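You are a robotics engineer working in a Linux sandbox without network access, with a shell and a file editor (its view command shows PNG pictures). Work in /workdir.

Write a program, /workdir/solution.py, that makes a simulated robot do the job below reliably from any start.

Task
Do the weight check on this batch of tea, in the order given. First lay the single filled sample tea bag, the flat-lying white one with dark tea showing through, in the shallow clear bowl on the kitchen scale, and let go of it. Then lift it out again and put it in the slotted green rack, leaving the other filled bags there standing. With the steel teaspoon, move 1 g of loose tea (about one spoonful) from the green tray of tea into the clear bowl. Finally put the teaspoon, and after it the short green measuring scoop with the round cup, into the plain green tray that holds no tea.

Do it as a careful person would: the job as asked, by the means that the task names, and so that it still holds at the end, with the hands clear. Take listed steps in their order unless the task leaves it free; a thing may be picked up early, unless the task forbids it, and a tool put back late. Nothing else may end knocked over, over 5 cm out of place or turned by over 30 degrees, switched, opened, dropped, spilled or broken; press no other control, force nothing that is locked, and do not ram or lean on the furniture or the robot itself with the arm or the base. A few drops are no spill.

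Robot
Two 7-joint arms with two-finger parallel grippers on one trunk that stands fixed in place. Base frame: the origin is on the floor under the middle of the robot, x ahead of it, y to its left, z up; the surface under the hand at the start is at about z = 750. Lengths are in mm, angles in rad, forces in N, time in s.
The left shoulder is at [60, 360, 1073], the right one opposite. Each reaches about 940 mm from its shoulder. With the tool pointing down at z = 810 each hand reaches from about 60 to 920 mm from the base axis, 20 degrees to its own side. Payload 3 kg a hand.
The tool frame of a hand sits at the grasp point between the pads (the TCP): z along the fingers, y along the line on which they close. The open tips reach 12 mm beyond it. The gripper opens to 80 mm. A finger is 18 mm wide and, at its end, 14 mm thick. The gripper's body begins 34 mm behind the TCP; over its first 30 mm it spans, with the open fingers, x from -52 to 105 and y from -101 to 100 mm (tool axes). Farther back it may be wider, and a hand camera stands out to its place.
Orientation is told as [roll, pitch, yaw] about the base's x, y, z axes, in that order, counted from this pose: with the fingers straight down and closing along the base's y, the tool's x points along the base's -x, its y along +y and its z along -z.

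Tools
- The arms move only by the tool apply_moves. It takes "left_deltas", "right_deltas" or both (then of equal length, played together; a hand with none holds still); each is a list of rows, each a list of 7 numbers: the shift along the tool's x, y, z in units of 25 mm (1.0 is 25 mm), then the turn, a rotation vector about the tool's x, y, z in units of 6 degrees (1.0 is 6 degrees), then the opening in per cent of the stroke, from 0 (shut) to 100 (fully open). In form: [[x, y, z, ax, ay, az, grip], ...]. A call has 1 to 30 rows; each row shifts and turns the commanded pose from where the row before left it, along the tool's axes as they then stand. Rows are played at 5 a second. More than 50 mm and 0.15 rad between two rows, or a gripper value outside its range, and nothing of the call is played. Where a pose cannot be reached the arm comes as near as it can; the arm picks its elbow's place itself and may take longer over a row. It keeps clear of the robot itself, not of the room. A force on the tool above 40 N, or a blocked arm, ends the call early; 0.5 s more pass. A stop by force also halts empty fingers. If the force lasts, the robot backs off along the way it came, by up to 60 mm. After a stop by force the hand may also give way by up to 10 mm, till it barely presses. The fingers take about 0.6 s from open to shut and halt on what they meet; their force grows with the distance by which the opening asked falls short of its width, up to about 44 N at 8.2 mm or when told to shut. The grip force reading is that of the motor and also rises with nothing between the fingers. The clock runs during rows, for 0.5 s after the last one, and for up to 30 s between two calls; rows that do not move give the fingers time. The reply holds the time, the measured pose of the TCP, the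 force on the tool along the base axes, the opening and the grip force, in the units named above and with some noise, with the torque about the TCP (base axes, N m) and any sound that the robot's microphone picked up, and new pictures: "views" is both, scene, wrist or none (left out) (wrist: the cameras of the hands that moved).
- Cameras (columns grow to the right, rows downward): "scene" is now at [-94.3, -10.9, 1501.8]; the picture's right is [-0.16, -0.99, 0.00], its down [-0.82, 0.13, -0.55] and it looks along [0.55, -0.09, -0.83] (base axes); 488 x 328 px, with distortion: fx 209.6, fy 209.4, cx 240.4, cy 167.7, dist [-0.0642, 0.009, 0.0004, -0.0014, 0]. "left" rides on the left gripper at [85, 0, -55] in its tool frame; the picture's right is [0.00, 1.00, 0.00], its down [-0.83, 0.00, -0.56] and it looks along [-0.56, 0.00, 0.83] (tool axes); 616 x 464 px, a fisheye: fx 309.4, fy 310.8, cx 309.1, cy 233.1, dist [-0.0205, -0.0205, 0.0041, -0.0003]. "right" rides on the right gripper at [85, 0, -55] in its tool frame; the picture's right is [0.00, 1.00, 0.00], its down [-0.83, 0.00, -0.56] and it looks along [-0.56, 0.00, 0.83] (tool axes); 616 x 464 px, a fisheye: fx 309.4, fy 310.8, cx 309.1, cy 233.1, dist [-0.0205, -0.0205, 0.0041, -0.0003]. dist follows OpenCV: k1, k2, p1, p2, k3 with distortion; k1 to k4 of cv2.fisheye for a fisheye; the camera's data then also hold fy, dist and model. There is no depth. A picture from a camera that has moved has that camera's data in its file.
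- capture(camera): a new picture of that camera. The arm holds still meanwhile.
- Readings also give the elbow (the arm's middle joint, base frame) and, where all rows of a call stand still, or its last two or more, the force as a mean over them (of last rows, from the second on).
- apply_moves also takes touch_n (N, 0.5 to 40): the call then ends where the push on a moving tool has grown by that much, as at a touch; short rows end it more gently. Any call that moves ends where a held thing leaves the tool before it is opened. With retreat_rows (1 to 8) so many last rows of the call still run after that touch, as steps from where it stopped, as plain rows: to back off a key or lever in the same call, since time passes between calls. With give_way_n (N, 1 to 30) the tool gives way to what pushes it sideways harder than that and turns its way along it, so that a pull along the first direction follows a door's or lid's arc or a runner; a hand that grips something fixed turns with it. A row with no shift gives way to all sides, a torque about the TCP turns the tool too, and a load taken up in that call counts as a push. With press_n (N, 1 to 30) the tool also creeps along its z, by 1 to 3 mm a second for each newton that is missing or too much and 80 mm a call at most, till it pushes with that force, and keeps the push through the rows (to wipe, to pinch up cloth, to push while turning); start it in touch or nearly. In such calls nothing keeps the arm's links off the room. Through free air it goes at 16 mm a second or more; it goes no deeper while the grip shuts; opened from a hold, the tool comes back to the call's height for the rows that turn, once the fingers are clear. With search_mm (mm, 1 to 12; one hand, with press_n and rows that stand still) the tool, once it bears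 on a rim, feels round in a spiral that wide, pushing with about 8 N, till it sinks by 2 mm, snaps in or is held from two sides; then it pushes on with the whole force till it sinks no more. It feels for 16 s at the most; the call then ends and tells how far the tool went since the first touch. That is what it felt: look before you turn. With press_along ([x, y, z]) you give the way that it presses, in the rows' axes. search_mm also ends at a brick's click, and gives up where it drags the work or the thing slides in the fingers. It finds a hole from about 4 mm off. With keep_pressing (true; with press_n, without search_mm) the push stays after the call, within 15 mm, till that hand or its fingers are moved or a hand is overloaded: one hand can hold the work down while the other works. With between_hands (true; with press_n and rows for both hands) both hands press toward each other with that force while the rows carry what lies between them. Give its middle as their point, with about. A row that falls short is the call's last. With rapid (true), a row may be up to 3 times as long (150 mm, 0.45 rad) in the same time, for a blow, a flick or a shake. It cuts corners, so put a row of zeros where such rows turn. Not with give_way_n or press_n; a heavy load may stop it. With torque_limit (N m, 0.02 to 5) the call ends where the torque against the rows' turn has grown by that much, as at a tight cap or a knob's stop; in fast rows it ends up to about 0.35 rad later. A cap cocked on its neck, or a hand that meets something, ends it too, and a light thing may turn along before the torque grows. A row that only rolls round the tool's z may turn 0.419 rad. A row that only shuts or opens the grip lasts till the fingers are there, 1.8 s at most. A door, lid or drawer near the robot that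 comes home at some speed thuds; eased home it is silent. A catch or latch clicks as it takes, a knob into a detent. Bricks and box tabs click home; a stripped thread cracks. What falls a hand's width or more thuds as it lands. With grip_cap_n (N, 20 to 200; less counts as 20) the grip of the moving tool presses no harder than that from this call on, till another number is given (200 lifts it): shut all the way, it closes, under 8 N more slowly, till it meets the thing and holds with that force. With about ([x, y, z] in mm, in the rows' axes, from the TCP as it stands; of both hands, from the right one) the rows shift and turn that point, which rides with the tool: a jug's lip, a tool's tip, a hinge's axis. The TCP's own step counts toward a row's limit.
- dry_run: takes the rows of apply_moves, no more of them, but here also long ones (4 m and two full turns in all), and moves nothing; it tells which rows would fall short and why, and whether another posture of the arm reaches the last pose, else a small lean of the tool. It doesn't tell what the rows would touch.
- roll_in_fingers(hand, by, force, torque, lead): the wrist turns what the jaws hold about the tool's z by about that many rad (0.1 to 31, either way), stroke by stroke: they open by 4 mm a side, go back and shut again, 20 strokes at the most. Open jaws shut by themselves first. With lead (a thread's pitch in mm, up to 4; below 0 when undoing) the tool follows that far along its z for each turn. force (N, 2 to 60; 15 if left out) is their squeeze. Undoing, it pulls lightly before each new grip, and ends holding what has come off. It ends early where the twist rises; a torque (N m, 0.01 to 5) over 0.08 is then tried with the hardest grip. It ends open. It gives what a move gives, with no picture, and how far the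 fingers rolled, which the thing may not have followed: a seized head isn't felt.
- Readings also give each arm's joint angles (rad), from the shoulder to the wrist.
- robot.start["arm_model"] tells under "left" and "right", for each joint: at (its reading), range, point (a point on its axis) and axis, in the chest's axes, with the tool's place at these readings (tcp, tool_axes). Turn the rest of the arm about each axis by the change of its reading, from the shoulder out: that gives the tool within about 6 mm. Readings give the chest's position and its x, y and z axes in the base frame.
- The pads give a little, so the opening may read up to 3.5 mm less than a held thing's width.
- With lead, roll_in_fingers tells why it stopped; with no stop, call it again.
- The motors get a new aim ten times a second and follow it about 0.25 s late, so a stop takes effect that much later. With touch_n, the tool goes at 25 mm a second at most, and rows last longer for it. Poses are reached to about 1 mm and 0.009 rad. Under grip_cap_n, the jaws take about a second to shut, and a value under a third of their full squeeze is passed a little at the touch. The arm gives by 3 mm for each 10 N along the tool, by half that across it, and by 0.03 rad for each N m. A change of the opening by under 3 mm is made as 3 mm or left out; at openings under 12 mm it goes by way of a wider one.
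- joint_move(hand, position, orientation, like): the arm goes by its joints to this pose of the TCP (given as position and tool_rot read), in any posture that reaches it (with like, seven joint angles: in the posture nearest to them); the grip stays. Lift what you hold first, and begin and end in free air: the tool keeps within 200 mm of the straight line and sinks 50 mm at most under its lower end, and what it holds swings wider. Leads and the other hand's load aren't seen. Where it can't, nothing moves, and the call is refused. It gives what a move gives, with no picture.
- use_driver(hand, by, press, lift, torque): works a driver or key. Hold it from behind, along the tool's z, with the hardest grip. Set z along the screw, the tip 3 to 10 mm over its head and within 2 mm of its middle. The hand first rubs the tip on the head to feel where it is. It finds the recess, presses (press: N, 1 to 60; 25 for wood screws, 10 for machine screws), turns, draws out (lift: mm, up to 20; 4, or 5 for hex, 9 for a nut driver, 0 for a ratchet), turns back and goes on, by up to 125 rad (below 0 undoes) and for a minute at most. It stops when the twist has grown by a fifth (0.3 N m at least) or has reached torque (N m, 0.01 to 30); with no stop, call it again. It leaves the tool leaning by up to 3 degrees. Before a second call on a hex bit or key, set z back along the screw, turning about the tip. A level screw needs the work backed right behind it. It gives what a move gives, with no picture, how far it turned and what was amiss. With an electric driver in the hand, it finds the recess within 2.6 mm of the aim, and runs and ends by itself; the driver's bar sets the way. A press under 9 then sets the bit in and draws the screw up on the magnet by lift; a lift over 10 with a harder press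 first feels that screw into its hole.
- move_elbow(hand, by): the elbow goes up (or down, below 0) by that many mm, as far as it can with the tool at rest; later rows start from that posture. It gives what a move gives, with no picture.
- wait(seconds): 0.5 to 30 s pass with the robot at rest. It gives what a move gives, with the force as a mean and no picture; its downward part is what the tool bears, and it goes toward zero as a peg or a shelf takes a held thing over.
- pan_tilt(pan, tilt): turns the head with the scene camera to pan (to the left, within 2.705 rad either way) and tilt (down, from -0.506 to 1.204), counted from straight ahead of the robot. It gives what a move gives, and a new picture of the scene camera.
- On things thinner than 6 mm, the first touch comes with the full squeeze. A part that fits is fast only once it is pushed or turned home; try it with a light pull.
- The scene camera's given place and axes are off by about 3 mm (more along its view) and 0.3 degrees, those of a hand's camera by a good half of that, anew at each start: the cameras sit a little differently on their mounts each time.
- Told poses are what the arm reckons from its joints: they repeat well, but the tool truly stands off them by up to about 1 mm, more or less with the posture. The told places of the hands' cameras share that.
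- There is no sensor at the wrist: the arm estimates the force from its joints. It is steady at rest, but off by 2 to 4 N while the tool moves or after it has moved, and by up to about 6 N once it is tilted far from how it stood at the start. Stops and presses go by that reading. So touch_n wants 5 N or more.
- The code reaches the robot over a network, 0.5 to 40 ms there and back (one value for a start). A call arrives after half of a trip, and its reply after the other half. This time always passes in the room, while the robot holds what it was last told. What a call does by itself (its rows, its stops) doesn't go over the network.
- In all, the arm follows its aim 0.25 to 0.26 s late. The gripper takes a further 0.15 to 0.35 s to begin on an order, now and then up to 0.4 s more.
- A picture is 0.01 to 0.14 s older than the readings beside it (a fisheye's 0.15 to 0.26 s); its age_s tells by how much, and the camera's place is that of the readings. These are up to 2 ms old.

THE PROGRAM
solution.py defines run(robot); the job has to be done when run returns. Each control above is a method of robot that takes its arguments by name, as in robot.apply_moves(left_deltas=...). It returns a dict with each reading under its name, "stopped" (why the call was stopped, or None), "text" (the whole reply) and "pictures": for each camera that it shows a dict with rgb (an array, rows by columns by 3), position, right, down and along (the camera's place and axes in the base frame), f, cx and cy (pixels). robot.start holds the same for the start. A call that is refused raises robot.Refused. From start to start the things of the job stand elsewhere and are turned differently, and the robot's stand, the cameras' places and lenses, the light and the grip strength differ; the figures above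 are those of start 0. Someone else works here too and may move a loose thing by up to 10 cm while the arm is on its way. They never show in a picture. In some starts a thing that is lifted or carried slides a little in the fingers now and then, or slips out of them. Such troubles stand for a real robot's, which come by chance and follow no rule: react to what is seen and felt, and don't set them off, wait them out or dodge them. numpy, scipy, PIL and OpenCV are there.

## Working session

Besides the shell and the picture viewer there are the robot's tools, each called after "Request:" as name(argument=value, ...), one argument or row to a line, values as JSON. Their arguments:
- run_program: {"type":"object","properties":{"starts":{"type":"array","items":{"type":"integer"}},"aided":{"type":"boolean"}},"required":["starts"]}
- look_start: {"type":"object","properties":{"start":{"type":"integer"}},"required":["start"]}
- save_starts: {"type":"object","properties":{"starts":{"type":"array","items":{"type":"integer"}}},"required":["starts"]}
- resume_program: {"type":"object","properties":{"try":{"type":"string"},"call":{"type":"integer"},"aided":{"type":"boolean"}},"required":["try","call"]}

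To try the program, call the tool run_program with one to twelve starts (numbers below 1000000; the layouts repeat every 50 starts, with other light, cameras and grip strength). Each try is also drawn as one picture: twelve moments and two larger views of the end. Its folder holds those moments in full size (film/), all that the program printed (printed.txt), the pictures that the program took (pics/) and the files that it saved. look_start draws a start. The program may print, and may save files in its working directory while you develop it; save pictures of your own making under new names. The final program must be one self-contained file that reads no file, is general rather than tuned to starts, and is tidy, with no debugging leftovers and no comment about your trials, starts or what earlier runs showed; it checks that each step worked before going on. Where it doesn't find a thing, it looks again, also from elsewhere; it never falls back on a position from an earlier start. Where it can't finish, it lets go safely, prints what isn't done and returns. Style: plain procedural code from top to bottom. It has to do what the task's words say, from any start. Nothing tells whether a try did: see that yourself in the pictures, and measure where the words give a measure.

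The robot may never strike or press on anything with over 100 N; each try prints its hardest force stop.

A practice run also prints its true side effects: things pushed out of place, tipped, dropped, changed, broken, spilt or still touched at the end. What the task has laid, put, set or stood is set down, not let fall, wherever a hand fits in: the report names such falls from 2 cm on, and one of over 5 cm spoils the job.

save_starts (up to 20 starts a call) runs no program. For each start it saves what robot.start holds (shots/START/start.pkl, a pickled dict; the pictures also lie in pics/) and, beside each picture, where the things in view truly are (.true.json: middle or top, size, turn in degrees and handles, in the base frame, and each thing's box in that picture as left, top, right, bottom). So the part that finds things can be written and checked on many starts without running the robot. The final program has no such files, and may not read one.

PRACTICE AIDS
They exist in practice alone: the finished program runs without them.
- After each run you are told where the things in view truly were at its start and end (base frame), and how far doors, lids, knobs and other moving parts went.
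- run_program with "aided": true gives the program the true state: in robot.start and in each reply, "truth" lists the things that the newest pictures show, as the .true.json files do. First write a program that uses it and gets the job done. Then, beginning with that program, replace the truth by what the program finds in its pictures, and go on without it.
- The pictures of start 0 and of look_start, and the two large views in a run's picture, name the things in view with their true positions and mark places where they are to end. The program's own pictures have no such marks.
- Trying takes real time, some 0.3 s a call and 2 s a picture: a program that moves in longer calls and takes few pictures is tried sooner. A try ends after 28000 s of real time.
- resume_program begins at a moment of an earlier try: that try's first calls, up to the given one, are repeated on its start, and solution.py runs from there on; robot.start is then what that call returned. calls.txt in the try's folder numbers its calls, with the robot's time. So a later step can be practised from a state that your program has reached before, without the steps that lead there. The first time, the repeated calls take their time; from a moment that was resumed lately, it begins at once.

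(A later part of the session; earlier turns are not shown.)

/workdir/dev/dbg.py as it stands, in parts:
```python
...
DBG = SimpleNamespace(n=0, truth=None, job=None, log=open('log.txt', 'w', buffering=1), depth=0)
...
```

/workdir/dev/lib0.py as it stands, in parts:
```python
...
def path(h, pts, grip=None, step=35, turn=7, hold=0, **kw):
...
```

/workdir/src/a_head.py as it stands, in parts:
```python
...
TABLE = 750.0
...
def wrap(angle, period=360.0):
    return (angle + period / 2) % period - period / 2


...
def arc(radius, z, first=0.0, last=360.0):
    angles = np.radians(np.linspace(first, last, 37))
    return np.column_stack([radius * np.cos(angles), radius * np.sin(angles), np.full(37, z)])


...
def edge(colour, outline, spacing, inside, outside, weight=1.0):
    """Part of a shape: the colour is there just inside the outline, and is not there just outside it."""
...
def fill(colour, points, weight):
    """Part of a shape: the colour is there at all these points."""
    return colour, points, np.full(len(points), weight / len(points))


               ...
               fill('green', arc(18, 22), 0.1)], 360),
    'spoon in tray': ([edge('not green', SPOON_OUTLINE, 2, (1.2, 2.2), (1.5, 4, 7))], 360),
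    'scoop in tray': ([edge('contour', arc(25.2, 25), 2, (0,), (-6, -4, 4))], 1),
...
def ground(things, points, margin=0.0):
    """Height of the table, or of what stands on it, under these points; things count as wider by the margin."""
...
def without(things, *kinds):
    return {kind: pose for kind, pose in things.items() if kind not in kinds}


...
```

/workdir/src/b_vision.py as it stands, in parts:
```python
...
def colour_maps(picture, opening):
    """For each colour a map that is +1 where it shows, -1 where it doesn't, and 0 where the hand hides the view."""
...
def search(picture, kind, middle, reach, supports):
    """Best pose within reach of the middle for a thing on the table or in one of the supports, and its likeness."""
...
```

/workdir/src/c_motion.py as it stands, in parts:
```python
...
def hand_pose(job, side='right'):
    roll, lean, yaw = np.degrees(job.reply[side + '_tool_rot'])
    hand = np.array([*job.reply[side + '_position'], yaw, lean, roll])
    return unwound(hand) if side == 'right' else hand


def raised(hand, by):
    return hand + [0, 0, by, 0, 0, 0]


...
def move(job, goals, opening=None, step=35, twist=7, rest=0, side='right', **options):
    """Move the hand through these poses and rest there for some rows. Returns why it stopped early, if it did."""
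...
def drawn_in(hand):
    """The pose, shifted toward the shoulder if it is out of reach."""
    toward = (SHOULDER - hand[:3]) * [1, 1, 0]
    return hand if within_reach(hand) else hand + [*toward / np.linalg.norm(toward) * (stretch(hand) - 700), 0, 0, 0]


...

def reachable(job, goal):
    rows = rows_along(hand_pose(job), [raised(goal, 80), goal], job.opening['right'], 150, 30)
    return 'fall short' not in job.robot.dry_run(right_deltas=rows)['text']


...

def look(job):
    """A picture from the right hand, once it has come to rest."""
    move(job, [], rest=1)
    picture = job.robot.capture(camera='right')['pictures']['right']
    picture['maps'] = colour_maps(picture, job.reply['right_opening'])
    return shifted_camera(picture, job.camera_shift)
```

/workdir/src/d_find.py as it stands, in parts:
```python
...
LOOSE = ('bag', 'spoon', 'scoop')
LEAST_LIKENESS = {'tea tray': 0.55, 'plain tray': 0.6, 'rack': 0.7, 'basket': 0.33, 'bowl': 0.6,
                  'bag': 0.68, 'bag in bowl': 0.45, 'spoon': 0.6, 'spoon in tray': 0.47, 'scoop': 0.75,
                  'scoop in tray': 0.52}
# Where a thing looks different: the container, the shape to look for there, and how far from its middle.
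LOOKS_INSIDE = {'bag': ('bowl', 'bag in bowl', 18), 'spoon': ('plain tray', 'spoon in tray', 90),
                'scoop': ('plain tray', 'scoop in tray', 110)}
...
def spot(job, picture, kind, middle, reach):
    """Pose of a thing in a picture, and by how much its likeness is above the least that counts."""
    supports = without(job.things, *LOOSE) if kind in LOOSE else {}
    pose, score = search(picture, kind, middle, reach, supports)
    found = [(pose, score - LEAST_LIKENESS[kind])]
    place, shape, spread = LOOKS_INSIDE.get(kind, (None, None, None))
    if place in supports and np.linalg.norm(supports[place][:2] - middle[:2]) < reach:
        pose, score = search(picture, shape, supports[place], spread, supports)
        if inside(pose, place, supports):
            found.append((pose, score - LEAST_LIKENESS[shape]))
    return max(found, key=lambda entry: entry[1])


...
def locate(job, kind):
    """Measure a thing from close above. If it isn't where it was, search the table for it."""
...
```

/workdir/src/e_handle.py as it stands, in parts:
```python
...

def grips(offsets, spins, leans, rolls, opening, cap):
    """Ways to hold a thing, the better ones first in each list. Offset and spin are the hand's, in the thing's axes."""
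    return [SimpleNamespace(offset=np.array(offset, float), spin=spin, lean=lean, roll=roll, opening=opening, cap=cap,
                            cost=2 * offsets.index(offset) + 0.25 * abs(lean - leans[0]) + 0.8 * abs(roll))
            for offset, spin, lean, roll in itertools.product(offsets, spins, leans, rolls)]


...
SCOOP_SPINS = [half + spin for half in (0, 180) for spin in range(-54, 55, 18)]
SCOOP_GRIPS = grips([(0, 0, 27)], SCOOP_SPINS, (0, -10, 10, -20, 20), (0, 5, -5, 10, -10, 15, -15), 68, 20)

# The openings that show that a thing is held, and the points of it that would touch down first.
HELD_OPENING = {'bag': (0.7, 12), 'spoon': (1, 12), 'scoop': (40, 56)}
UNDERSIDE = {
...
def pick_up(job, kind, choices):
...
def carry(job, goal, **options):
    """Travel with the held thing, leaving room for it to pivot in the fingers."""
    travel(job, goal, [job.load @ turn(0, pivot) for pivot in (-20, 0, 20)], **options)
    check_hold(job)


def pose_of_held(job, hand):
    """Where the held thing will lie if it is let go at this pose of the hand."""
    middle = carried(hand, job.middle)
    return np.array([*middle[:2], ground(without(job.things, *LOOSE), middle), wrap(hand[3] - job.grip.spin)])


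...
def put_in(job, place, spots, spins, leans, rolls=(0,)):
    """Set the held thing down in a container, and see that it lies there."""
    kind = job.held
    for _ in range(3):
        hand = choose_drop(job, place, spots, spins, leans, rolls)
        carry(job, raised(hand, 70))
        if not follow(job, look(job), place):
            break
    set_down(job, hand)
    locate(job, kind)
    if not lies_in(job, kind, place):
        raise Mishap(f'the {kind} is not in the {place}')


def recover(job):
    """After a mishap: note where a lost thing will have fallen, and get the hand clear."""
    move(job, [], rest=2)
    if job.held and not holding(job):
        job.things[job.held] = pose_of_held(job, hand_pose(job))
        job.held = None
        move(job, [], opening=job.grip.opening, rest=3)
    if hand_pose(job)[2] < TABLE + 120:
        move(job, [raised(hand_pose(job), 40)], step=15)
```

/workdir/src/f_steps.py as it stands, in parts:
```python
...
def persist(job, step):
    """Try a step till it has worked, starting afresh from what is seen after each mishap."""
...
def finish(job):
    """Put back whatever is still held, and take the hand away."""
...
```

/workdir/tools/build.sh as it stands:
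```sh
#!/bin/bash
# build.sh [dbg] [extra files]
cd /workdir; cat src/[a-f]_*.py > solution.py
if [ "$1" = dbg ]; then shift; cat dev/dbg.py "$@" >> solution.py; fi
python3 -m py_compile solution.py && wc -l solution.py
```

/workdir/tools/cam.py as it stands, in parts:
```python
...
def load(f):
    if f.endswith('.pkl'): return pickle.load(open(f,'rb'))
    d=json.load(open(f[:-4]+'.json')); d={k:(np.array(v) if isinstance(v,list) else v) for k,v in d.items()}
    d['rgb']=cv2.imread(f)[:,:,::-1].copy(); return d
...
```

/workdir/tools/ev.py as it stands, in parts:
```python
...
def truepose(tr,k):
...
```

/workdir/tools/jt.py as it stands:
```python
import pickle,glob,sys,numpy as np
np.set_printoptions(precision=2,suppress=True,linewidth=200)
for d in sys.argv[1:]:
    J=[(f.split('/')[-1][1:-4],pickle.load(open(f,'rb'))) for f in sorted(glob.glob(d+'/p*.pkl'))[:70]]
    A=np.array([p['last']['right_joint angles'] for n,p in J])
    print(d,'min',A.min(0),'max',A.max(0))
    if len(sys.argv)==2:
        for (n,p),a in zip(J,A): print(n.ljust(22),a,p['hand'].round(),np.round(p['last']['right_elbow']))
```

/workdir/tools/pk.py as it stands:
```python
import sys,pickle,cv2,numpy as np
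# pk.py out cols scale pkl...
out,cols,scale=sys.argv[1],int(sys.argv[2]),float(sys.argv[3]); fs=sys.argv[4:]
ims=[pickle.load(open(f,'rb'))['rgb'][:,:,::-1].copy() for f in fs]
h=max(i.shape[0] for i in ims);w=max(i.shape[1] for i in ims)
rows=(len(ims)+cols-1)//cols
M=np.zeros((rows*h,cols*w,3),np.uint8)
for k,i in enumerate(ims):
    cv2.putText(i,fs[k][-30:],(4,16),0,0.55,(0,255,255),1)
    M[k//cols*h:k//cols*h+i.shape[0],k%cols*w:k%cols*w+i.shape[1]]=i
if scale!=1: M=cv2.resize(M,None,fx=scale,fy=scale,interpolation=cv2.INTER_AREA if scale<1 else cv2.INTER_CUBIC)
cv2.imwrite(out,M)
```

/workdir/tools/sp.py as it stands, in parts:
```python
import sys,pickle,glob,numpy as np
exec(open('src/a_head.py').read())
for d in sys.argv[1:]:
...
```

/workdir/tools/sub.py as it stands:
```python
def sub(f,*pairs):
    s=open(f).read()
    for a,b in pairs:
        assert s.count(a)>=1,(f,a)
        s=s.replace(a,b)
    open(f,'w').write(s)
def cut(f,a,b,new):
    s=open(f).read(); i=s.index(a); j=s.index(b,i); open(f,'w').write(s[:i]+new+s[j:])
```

```bash
cd /workdir
cat > dev/t1.py <<'E'

def run(robot):
    job = SimpleNamespace(robot=robot, reply=robot.start, opening={'left': 80, 'right': 60}, camera_shift=np.zeros(3), things={}, held=None)
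    DBG.job = job
    def rep(s): print(s, round(job.reply['t'],1), hand_pose(job), job.reply['right_joint angles'], job.reply['right_elbow'])
    rep('start')
    move(job,[raised(hand_pose(job),200)]); rep('raised')
    try:
        job.reply = robot.joint_move(hand='right', position=[550,-200,1030], orientation=[0,0,0], like=[0.2,0.3,0,1.7,0,1.1,0.2]); rep('joint')
    except robot.Refused as e: print('refused', e)
    for h in ([700,0,880,180,10,0],[450,-80,860,180,20,0],[700,-100,880,180,10,0],[450,-80,860,180,20,0],[700,-100,880,180,10,0],[480,-350,865,0,15,0],[442,-352,860,153,10,0],[615,83,880,219,10,0]):
        move(job,[np.array(h,float)]); rep('at')
        job.reply = robot.move_elbow(hand='right', by=200); rep('   up')
E
tools/build.sh dbg dev/t1.py
```

```text
1086 solution.py
```

Request:
resume_program(
  try="019_start10",
  call=223,
)

```text
start 10: the program ran to its end; ended at 392 s after 18 calls; force stops 0; side effects: none; picture: runs/021_start10/film.png
truly, at the start (base frame, mm): sample tea bag middle [490.0, 117.0, 757.0], turned -90.0 degrees; weighing bowl middle [629.0, -264.0, 801.0], turned -90.0 degrees; slotted rack middle [701.0, 315.0, 781.0], turned -90.0 degrees; teaspoon middle [422.0, -78.0, 757.0], turned -85.0 degrees; tea tray middle [702.0, -80.0, 780.0], turned -89.0 degrees; bright green tray middle [691.0, 86.0, 780.0], turned -87.0 degrees; measuring scoop middle [431.0, -358.0, 763.0], turned -152.0 degrees; filled tea bag middle [603.0, 223.0, 825.0], turned -89.0 degrees; filled tea bag middle [623.0, 223.0, 825.0], turned -90.0 degrees; filled tea bag middle [640.0, 223.0, 824.0], turned -89.0 degrees; filled tea bag middle [657.0, 222.0, 826.0], turned -90.0 degrees; filled tea bag middle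 [678.0, 223.0, 825.0], turned -91.0 degrees; filled tea bag middle [695.0, 223.0, 825.0], turned -90.0 degrees; filled tea bag middle [717.0, 223.0, 824.0], turned -91.0 degrees; filled tea bag middle [610.0, 299.0, 825.0], turned -89.0 degrees; filled tea bag middle [627.0, 299.0, 826.0], turned -91.0 degrees
truly, at the end (base frame, mm): sample tea bag middle [531.0, 270.0, 781.0]; weighing bowl middle [629.0, -265.0, 801.0], turned -90.0 degrees; slotted rack middle [701.0, 315.0, 781.0], turned -90.0 degrees; teaspoon middle [720.0, 60.0, 761.0], turned 3.0 degrees; tea tray middle [702.0, -80.0, 780.0], turned -89.0 degrees; bright green tray middle [691.0, 86.0, 780.0], turned -87.0 degrees; measuring scoop middle [614.0, 68.0, 767.0], turned -87.0 degrees; green spoon middle [700.0, 125.0, 762.0], turned 0.0 degrees; filled tea bag middle [603.0, 223.0, 825.0], turned -89.0 degrees; filled tea bag middle [623.0, 223.0, 825.0], turned -90.0 degrees; filled tea bag middle [640.0, 223.0, 824.0], turned -89.0 degrees; filled tea bag middle [657.0, 222.0, 826.0], turned -90.0 degrees; filled tea bag middle [678.0, 223.0, 825.0], turned -91.0 degrees; filled tea bag middle [695.0, 223.0, 825.0], turned -90.0 degrees; filled tea bag middle [717.0, 223.0, 824.0], turned -91.0 degrees; filled tea bag middle [734.0, 221.0, 827.0], turned -91.0 degrees
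truly, parts that move: power button slides from 0 (shut) to 2 (open) mm: -0 at the start, -0 to -0 on the way, -0 at the end; tare button slides from 0 (shut) to 2 (open) mm: -0 at the start, -0 to -0 on the way, -0 at the end
start 350.1 [614.   82.1 828.5 219.4  10.    0. ] [2.855, -1.539, -1.71, 1.595, -1.648, 1.29, -2.503] [386.0, -371.0, 1071.0]
raised 351.9 [ 615.3   81.7 1027.8  219.4    9.9    0. ] [2.859, -1.183, -1.595, 1.532, -1.274, 1.417, -2.58] [365.0, -363.0, 1190.8]
joint 356.8 [ 549.6 -200.  1030.     0.    -0.2    0. ] [0.361, -0.051, -0.045, 2.243, -0.005, 0.948, 0.319] [123.0, -339.9, 1393.0]
at 362.6 [700.   -0.1 879.8 179.9   9.9   0.1] [0.204, 0.768, 0.396, 1.532, -0.508, 0.789, -2.318] [322.0, -272.9, 1246.9]
   up 363.6 [699.9  -0.4 880.2 180.2   9.8   0. ] [0.332, 0.735, 0.234, 1.545, -0.351, 0.75, -2.407] [309.9, -253.0, 1253.9]
at 365.8 [449.  -79.1 859.9 179.8  20.2   0. ] [0.574, 0.175, -0.023, 2.548, -1.0, 0.213, -1.623] [175.0, -287.2, 1370.1]
   up 366.6 [449.5 -79.  859.5 179.8  20.    0.1] [0.571, 0.176, -0.017, 2.546, -0.986, 0.216, -1.635] [176.2, -287.1, 1370.0]
at 368.7 [ 700.6 -100.   880.1  180.1    9.8    0.1] [0.187, 0.611, 0.227, 1.766, -0.323, 0.641, -2.532] [299.1, -296.0, 1286.0]
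   up 369.6 [ 700.2 -100.   879.6  180.1   10.     0.1] [0.188, 0.609, 0.225, 1.772, -0.326, 0.635, -2.529] [299.1, -296.0, 1286.0]
at 371.9 [449.8 -80.4 860.4 180.   20.1  -0.3] [0.618, 0.173, -0.07, 2.552, -0.983, 0.199, -1.644] [174.0, -286.0, 1369.9]
   up 372.7 [450.2 -80.4 860.2 180.   20.1  -0.2] [0.616, 0.175, -0.068, 2.552, -0.977, 0.201, -1.649] [174.0, -286.0, 1369.9]
at 374.9 [ 699.4 -100.3  880.1  179.8    9.9    0. ] [0.216, 0.602, 0.194, 1.777, -0.295, 0.63, -2.543] [296.8, -292.1, 1288.0]
   up 375.7 [ 700.1 -100.5  879.4  179.8   10.1    0. ] [0.216, 0.604, 0.192, 1.777, -0.298, 0.627, -2.541] [297.0, -292.1, 1287.0]
at 381.5 [ 480.7 -350.   865.2    0.    15.     0. ] [0.421, 0.138, -0.391, 2.478, 0.084, 0.799, -0.04] [182.0, -340.0, 1375.1]
   up 382.3 [ 480.8 -350.   865.2    0.2   15.     0. ] [0.421, 0.14, -0.391, 2.477, 0.082, 0.801, -0.042] [182.0, -340.0, 1375.1]
at 387.2 [ 441.9 -352.3  859.9  153.2    9.9    0.1] [0.356, -0.044, -0.405, 2.855, -0.485, 0.19, -2.251] [130.0, -368.9, 1391.9]
   up 388.1 [ 441.8 -352.2  859.8  153.     9.9    0.2] [0.356, -0.042, -0.403, 2.855, -0.487, 0.192, -2.244] [130.0, -368.9, 1391.9]
at 391.6 [615.6  82.8 881.3 218.8  10.2   0. ] [0.597, 0.639, 0.086, 1.705, -0.082, 0.625, -3.096] [266.9, -211.0, 1277.9]
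   up 392.5 [615.4  82.5 881.2 218.8  10.2   0. ] [0.597, 0.639, 0.084, 1.705, -0.082, 0.623, -3.094] [265.9, -211.0, 1278.0]
```

```bash
cd /workdir; for d in 012_start0 013_start9 014_start7; do grep -n 'left the tool' runs/$d/log.txt | cut -c1-120 | head -3; grep -A6 'left the tool' runs/$d/log.txt | grep 'spot pic spoon' | head -3 | cut -c1-200; done; ls runs/019_start12/p047* runs/019_start12/p059*
```

```text
30: 151.8    move [array([ 469. , -100.4,  795.2,   87.6,   20. ,    0.3])] -> stopped in row 3 (right hand): the held t
31: 151.8   pick_up spoon [namespace(offset=array([-15.,   0.,  16.]), spin=180, lean=20, roll=0, opening=30, cap=200, c
 167.1   spot pic spoon [ 468.6 -115.6  750.   -92.4] 130 -> ([ 468.  -111.9  750.   -93.4] 0.32) p23 err [ 0.  -0.9 -0.4] tilt 5
116: 628.6    move [array([ 583.6, -135.1,  842.3,  181.4,    6.3,    0. ]), array([ 578.3, -135.2,  850.3,  181.4,   24
117: 628.6   pour tea tray (-70 0) 1.44 66 !! Mishap('stopped in row 3 (right hand): the held thing left the tool; the c
 643.9   spot pic spoon [ 626.3 -135.   792.     1.5] 130 -> ([ 609.5 -132.1  750.    -1.3] -0.16) p69 err [-13.5   1.9  -1.3] tilt 27
224:1116.8    move [array([433.2, -84.6, 795.6, 232.8,  19.9,   0.1])] -> stopped in row 3 (right hand): the held thing 
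225:1116.8   pick_up spoon .. !! Mishap('stopped in row 3 (right hand): the held thing left the tool; the commanded pose
1135.2   spot pic spoon [441.4 -73.1 750.   52.8] 130 -> ([439.1 -74.2 750.   53.3] 0.20) p110 err [0.1 0.8 0.3] tilt 0
runs/019_start12/p047_locate.pkl
runs/019_start12/p059_locate.pkl
```

```bash
cd /workdir; python3 tools/pk.py view/a.png 2 1 runs/013_start9/p069* runs/019_start12/p059*
```

```text
(no output)
```

View /workdir/view/a.png

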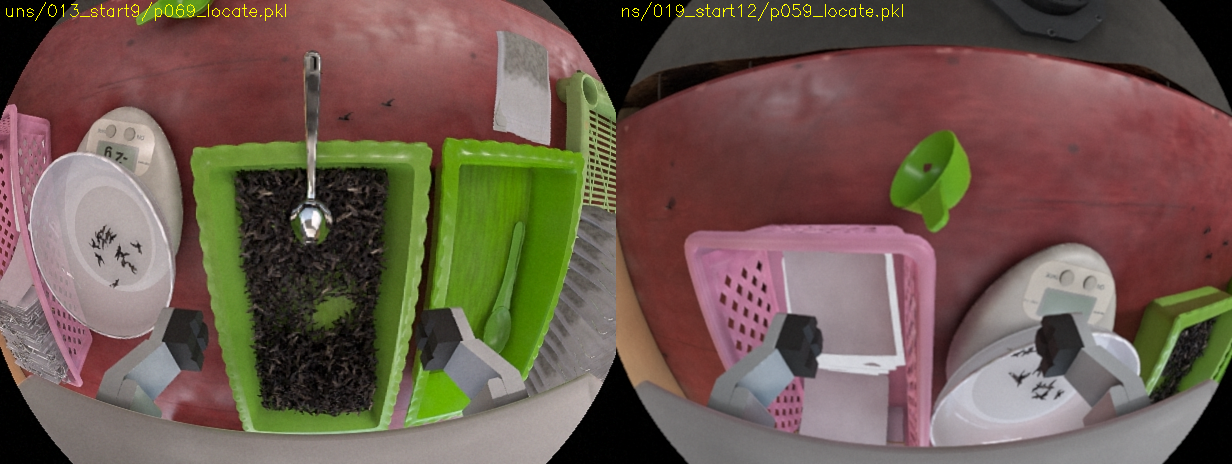

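```bash
cd /workdir; python3 - <<'E'
import sys; sys.path.insert(0,'tools')
from sub import *
sub('src/a_head.py',("    'spoon in tray': (","""    'fallen scoop': ([edge('greenish', arc(1, 22) * [26, 19, 1], 2, (3, 7, 11), (5, 10, 18, 28), 0.85),
                      fill('green', arc(8, 22), 0.15)], 180),
    'spoon in tray': ("""))
sub('src/d_find.py',("'scoop in tray': 0.52}","'scoop in tray': 0.52, 'fallen scoop': 0.8}"),
("""    place, shape, spread = LOOKS_INSIDE""","""    if kind == 'scoop' and found[0][1] <= 0:
        pose, score = search(picture, 'fallen scoop', middle, reach, supports)
        if ground(supports, pose[:3], 8) == TABLE:
            found.append((pose, min(score - LEAST_LIKENESS['fallen scoop'], 0.01)))
    place, shape, spread = LOOKS_INSIDE"""))
cut('src/c_motion.py','def look(','    picture = job.robot','''def look(job):
    """A picture from the right hand, once it has come to rest. The elbow is raised first if it has swung aside."""
    if abs(job.reply['right_joint angles'][2]) > 0.45:
        job.reply = job.robot.move_elbow(hand='right', by=200)
    move(job, [], rest=1)
''')
sub('dev/dbg.py',("    move(job, [], rest=1)\n    r = job","    if abs(job.reply['right_joint angles'][2]) > 0.45:\n        job.reply = job.robot.move_elbow(hand='right', by=200)\n    move(job, [], rest=1)\n    r = job"))
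sub('src/c_motion.py',("def reachable(",'''def unwind(job):
    """Bring the arm back to its usual posture, high above the table, if its shoulder has wound up."""
    if abs(job.reply['right_joint angles'][2]) > 1.4:
        hand = hand_pose(job)
        move(job, [raised(hand, 1030 - hand[2])])
        job.reply = job.robot.joint_move(hand='right', position=[600, -200, 1030], orientation=[0, 0, 0],
                                         like=[0.2, 0.3, 0, 1.7, 0, 1.1, 0.2])


def reachable('''))
sub('src/e_handle.py',
("def grips(offsets, spins, leans, rolls, opening, cap):","def grips(offsets, spins, leans, rolls, opening, cap, skew_cost=0.0):"),
("cost=2 * offsets.index(offset) + 0.25 * abs(lean - leans[0]) + 0.8 * abs(roll))","cost=2 * offsets.index(offset) + 0.25 * abs(lean - leans[0]) + 0.8 * abs(roll)\n                            + skew_cost * abs(wrap(spin, 180)))"),
("15, -15), 68, 20)","15, -15), 68, 20, 0.05)"),
("'scoop': (40, 56)}","'scoop': (10, 58)}"),
("def pose_of_held(",'''def carry_round(job, goal):
    """Carry by way of the bare strip in front of the containers, where a thing that slips does the least harm."""
    lane = job.things['rack'][0] - 80
    if abs(goal[1] - hand_pose(job)[1]) > 80:
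        for hand in (hand_pose(job), goal):
            carry(job, drawn_in(np.array([lane, hand[1], TABLE + 90, *hand[3:]])))
    carry(job, goal)


def pose_of_held('''),
("        carry(job, raised(hand, 70))","        carry_round(job, raised(hand, 70))"),
("""        move(job, [raised(hand_pose(job), 40)], step=15)
""","""        move(job, [raised(hand_pose(job), 40)], step=15)
    unwind(job)
"""))
E
tail -5 src/e_handle.py; python3 - <<'E'
import re
s=open('/workdir/tools/ev.py').read()
E
cat > /tmp/t.py <<'E'
import sys; sys.argv=['x','scoop']
exec(open('/workdir/tools/ev.py').read().split("if __name__")[0])
for f in sorted(glob.glob('runs/019_start12/p04[4-9]*')+glob.glob('runs/019_start12/p05*')+glob.glob('runs/019_start5/p00[1-5]*')):
    p=pickle.load(open(f,'rb')); p['maps']=colour_maps(p,p['last']['right_opening']); sup=without(p['things'],*LOOSE)
    a=search(p,'scoop',p['position']+[40,0,0],260,sup); b=search(p,'fallen scoop',p['position']+[40,0,0],260,sup)
    print(f[5:],a[0],'%.2f'%a[1],'|',b[0],'%.2f'%b[1],ground(sup,b[0][:3],8))
E
python3 /tmp/t.py
```

```text
        job.held = None
        move(job, [], opening=job.grip.opening, rest=3)
    if hand_pose(job)[2] < TABLE + 120:
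        move(job, [raised(hand_pose(job), 40)], step=15)
    unwind(job)
019_start12/p044_locate.pkl [ 544.6 -493.7  750.    91.3] 1.00 | [ 547.1 -491.   750.   -74.7] 0.91 750.0
019_start12/p045_approach.pkl [ 542.2 -495.7  750.    92.2] 0.92 | [ 544.1 -496.2  750.    23.8] 0.90 750.0
019_start12/p046_locate.pkl [ 789.2 -173.2  792.  -149.8] 0.52 | [ 681.6 -186.   792.    -4.9] 0.69 792.0
019_start12/p047_locate.pkl [ 568.5 -369.3  750.   -65.8] 0.26 | [ 576.  -390.8  750.   -36.9] 0.93 750.0
019_start12/p048_survey.pkl [ 670.8 -144.7  792.   109.7] 0.40 | [ 572.9 -392.5  750.   -28.7] 0.96 750.0
019_start12/p049_survey.pkl [ 679.9  -85.1  792.  -114.3] 0.53 | [ 575.5 -391.7  750.   -38.1] 0.86 750.0
019_start12/p050_survey.pkl [ 914.2 -139.4  792.    69.5] 0.49 | [ 767.9 -182.7  792.     2.9] 0.71 792.0
019_start12/p051_survey.pkl [665.  -25.7 792.  121.2] 0.46 | [657.2  -8.8 792.  -79.8] 0.51 810.0
019_start12/p052_survey.pkl [ 646.5   80.7  792.  -113.1] 0.46 | [563.  133.9 797.  -16.8] 0.53 797.0
019_start12/p053_survey.pkl [665.9  63.3 753.  -62.4] 0.44 | [668.5  69.6 753.  -13. ] 0.45 792.0
019_start12/p054_survey.pkl [ 676.8 -177.3  792.   115.3] 0.59 | [ 676.7 -184.2  792.   -32.3] 0.66 810.0
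019_start12/p055_survey.pkl [ 570.4 -387.6  750.   -65.4] 0.58 | [ 575.5 -389.7  750.   -58.4] 0.97 750.0
019_start12/p056_survey.pkl [ 590.5 -386.5  750.   165.3] 0.37 | [ 570.6 -387.2  750.   -33.6] 0.78 750.0
019_start12/p057_survey.pkl [ 685.  -213.9  782.    -8.7] 0.43 | [ 573.9 -393.9  750.   -60.6] 0.97 750.0
019_start12/p058_survey.pkl [ 573.  -393.8  750.    16.8] 0.82 | [ 568.  -391.3  750.    47.4] 0.69 750.0
019_start12/p059_locate.pkl [ 569.4 -396.9  750.    13.5] 0.39 | [ 573.2 -391.7  750.   -25.9] 0.96 750.0
019_start5/p001_survey.pkl [ 530.7 -435.4  750.  -120.3] 0.99 | [ 531.1 -439.3  750.    51.8] 0.91 750.0
019_start5/p002_survey.pkl [ 533.2 -434.7  750.  -121.2] 0.99 | [ 534.1 -436.4  750.    46.5] 0.89 750.0
019_start5/p003_survey.pkl [ 689.4 -262.3  750.   117.5] 0.61 | [ 683.1 -263.2  750.   -76.1] 0.71 750.0
019_start5/p004_survey.pkl [ 690.5 -136.4  750.    28.8] 0.46 | [ 681.3 -141.4  750.    80.6] 0.61 750.0
019_start5/p005_survey.pkl [ 674.1   22.8  750.  -114.3] 0.57 | [669.7  20.4 750.   69. ] 0.61 750.0
```

```bash
cd /workdir; cat > dev/t1.py <<'E'

def run(robot):
    job = SimpleNamespace(robot=robot, reply=robot.start, opening={'left': 80, 'right': 80}, camera_shift=np.zeros(3), things={}, held=None, digs=0, laden=False)
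    DBG.job = job
    persist(job, take_stock)
    x = job.things['rack'][0] - 70
    for roll in (55, 70, 60):
        locate(job, 'scoop'); t = truepose('scoop'); print('scoop', job.things['scoop'], t)
        if t[1] > 20: break
        pick_up(job, 'scoop', SCOOP_GRIPS)
        y = job.things['bowl'][1] + 60
        carry(job, np.array([x, y, 900, 0, 0, 0.]))
        move(job, [np.array([x, y, 890, 0, 0, roll])]); move(job, [np.array([x, y, 850, 0, 0, roll])], step=10)
        move(job, [], opening=80, rest=5); job.held = None; job.things['scoop'] = np.array([x, y, 750, 0.])
        move(job, [raised(hand_pose(job), 80)])
    print(persist(job, stow_scoop))
    finish(job)
E
tools/build.sh dbg dev/t1.py
```

```text
1120 solution.py
```

Request:
run_program(
  starts=[1,6,10],
  aided=true,
)

```text
start 1: the program ran to its end; ended at 168 s after 106 calls; force stops 0; side effects: none; picture: runs/022_start1/film.png
truly, at the start (base frame, mm): sample tea bag middle [590.0, 117.0, 757.0], turned -90.0 degrees; weighing bowl middle [729.0, -264.0, 801.0], turned -90.0 degrees; slotted rack middle [801.0, 315.0, 781.0], turned -90.0 degrees; teaspoon middle [552.0, -93.0, 757.0], turned -29.0 degrees; tea tray middle [802.0, -80.0, 780.0], turned -89.0 degrees; bright green tray middle [791.0, 86.0, 780.0], turned -87.0 degrees; measuring scoop middle [542.0, -210.0, 763.0], turned -22.0 degrees; filled tea bag middle [703.0, 223.0, 825.0], turned -89.0 degrees; filled tea bag middle [723.0, 223.0, 825.0], turned -90.0 degrees; tare button middle [639.0, -251.0, 772.0], slid to -0.0 (shut 0.0, open 2.0); filled tea bag middle [740.0, 223.0, 824.0], turned -89.0 degrees; power button middle [645.0, -231.0, 772.0], slid to -0.0 (shut 0.0, open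 2.0); filled tea bag middle [757.0, 222.0, 826.0], turned -90.0 degrees; filled tea bag middle [710.0, 299.0, 825.0], turned -89.0 degrees; empty tea bag middle [677.0, -407.0, 758.0]; empty tea bag middle [676.0, -402.0, 756.0]
truly, at the end (base frame, mm): sample tea bag middle [590.0, 117.0, 757.0], turned -90.0 degrees; weighing bowl middle [729.0, -264.0, 801.0], turned -90.0 degrees; slotted rack middle [801.0, 315.0, 781.0], turned -90.0 degrees; teaspoon middle [552.0, -93.0, 757.0], turned -29.0 degrees; tea tray middle [802.0, -80.0, 780.0], turned -89.0 degrees; bright green tray middle [791.0, 86.0, 780.0], turned -87.0 degrees; measuring scoop middle [714.0, 92.0, 767.0], turned 39.0 degrees; tare button middle [639.0, -251.0, 772.0], slid to -0.0 (shut 0.0, open 2.0); power button middle [645.0, -231.0, 772.0], slid to -0.0 (shut 0.0, open 2.0); empty tea bag middle [679.0, -403.0, 756.0]; empty tea bag middle [679.0, -407.0, 758.0]; kitchen scale middle [706.0, -258.0, 766.0], turned -105.0 degrees; empty tea bag middle [689.0, -417.0, 757.0]; pink basket middle [751.0, -414.0, 786.0], turned -92.0 degrees; empty tea bag middle [769.0, -417.0, 795.0]; bag bundle middle [798.0, -415.0, 798.0], turned -91.0 degrees
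truly, parts that move: tare button slides from 0 (shut) to 2 (open) mm: -0 at the start, -0 to -0 on the way, -0 at the end; power button slides from 0 (shut) to 2 (open) mm: -0 at the start, -0 to -0 on the way, -0 at the end
scoop [ 530.5 -203.8  750.   -21.9] (array([ 531.2, -205.6,  763. ,  -22. ]), 0)
scoop [ 574.2 -192.5  750.   -37.8] (array([ 574.8, -193.8,  763. ,  -38. ]), 0)
scoop [ 573.8 -177.6  750.    -6.2] (array([ 574.4, -178.6,  763. ,   -7. ]), 0)
True

start 6: the program ran to its end; ended at 174 s after 106 calls; force stops 0; side effects: none; picture: runs/022_start6/film.png
truly, at the start (base frame, mm): sample tea bag middle [540.0, 67.0, 757.0], turned -90.0 degrees; weighing bowl middle [679.0, -314.0, 801.0], turned -90.0 degrees; slotted rack middle [751.0, 265.0, 781.0], turned -90.0 degrees; teaspoon middle [469.0, -72.0, 757.0], turned 98.0 degrees; tea tray middle [752.0, -130.0, 780.0], turned -89.0 degrees; bright green tray middle [741.0, 36.0, 780.0], turned -87.0 degrees; measuring scoop middle [476.0, -275.0, 763.0], turned -108.0 degrees; power button middle [595.0, -281.0, 772.0], slid to -0.0 (shut 0.0, open 2.0); tare button middle [589.0, -301.0, 772.0], slid to -0.0 (shut 0.0, open 2.0); filled tea bag middle [653.0, 173.0, 825.0], turned -89.0 degrees; filled tea bag middle [673.0, 173.0, 825.0], turned -90.0 degrees; filled tea bag middle [690.0, 173.0, 824.0], turned -89.0 degrees; kitchen scale middle [656.0, -308.0, 766.0], turned -105.0 degrees; filled tea bag middle [707.0, 172.0, 826.0], turned -90.0 degrees; filled tea bag middle [660.0, 249.0, 825.0], turned -89.0 degrees; filled tea bag middle [677.0, 248.0, 826.0], turned -91.0 degrees
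truly, at the end (base frame, mm): sample tea bag middle [540.0, 67.0, 757.0], turned -90.0 degrees; weighing bowl middle [679.0, -314.0, 801.0], turned -90.0 degrees; slotted rack middle [751.0, 265.0, 781.0], turned -90.0 degrees; teaspoon middle [469.0, -72.0, 757.0], turned 98.0 degrees; tea tray middle [752.0, -130.0, 780.0], turned -89.0 degrees; bright green tray middle [741.0, 36.0, 780.0], turned -87.0 degrees; measuring scoop middle [659.0, 23.0, 767.0], turned -122.0 degrees; tare button middle [589.0, -301.0, 772.0], slid to -0.0 (shut 0.0, open 2.0); power button middle [595.0, -281.0, 772.0], slid to -0.0 (shut 0.0, open 2.0); kitchen scale middle [656.0, -308.0, 766.0], turned -105.0 degrees; empty tea bag middle [630.0, -462.0, 758.0]; empty tea bag middle [630.0, -460.0, 756.0]; empty tea bag middle [640.0, -472.0, 757.0]; empty tea bag middle [721.0, -469.0, 803.0]; pink basket middle [703.0, -470.0, 786.0], turned -89.0 degrees; bag bundle middle [751.0, -470.0, 798.0], turned -89.0 degrees
truly, parts that move: power button slides from 0 (shut) to 2 (open) mm: -0 at the start, -0 to -0 on the way, -0 at the end; tare button slides from 0 (shut) to 2 (open) mm: -0 at the start, -0 to -0 on the way, -0 at the end
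scoop [ 480.1 -263.9  750.  -108. ] (array([ 479.6, -263.9,  763. , -108. ]), 0)
scoop [ 507.6 -259.7  750.  -142. ] (array([ 507.1, -259.6,  763. , -141. ]), 0)
scoop [ 506.2 -236.4  750.   140.6] (array([ 505. , -235.5,  763. ,  140. ]), 0)
True

start 10: the program ran to its end; ended at 181 s after 108 calls; force stops 0; side effects: none; picture: runs/022_start10/film.png
truly, at the start (base frame, mm): sample tea bag middle [490.0, 117.0, 757.0], turned -90.0 degrees; weighing bowl middle [629.0, -264.0, 801.0], turned -90.0 degrees; slotted rack middle [701.0, 315.0, 781.0], turned -90.0 degrees; teaspoon middle [422.0, -78.0, 757.0], turned -85.0 degrees; tea tray middle [702.0, -80.0, 780.0], turned -89.0 degrees; bright green tray middle [691.0, 86.0, 780.0], turned -87.0 degrees; measuring scoop middle [431.0, -358.0, 763.0], turned -152.0 degrees; filled tea bag middle [603.0, 223.0, 825.0], turned -89.0 degrees; filled tea bag middle [623.0, 223.0, 825.0], turned -90.0 degrees; filled tea bag middle [640.0, 223.0, 824.0], turned -89.0 degrees; filled tea bag middle [657.0, 222.0, 826.0], turned -90.0 degrees; filled tea bag middle [678.0, 223.0, 825.0], turned -91.0 degrees; filled tea bag middle [695.0, 223.0, 825.0], turned -90.0 degrees; filled tea bag middle [717.0, 223.0, 824.0], turned -91.0 degrees; filled tea bag middle [610.0, 299.0, 825.0], turned -89.0 degrees; filled tea bag middle [627.0, 299.0, 826.0], turned -91.0 degrees
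truly, at the end (base frame, mm): sample tea bag middle [490.0, 117.0, 757.0], turned -90.0 degrees; weighing bowl middle [629.0, -264.0, 801.0], turned -90.0 degrees; slotted rack middle [701.0, 315.0, 781.0], turned -90.0 degrees; teaspoon middle [422.0, -78.0, 757.0], turned -85.0 degrees; tea tray middle [702.0, -80.0, 780.0], turned -89.0 degrees; bright green tray middle [691.0, 86.0, 780.0], turned -87.0 degrees; measuring scoop middle [624.0, 91.0, 767.0], turned 41.0 degrees; tare button middle [539.0, -251.0, 772.0], slid to -0.0 (shut 0.0, open 2.0); power button middle [545.0, -231.0, 772.0], slid to -0.0 (shut 0.0, open 2.0); kitchen scale middle [606.0, -258.0, 766.0], turned -105.0 degrees; empty tea bag middle [579.0, -403.0, 756.0]; empty tea bag middle [579.0, -407.0, 758.0]; empty tea bag middle [590.0, -417.0, 757.0]; empty tea bag middle [669.0, -418.0, 797.0]; pink basket middle [652.0, -414.0, 786.0], turned -92.0 degrees; bag bundle middle [700.0, -416.0, 798.0], turned -91.0 degrees
truly, parts that move: tare button slides from 0 (shut) to 2 (open) mm: -0 at the start, -0 to -0 on the way, -0 at the end; power button slides from 0 (shut) to 2 (open) mm: -0 at the start, -0 to -0 on the way, -0 at the end
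scoop [ 441.6 -351.9  750.  -151.3] (array([ 441.3, -352.5,  763. , -152. ]), 0)
scoop [ 493.7 -179.3  750.    24. ] (array([ 494.2, -177.6,  763. ,   23. ]), 0)
scoop [ 488.5 -178.3  750.   -23.4] (array([ 489.2, -178.4,  763. ,  -23. ]), 0)
True
```

```bash
cd /workdir; tools/build.sh dbg; rm -f runs/01[0-2]_*/p*.pkl; df -h . | tail -1
```

```text
1103 solution.py
/dev/vda        252G  3.9G   78G   5% /
```

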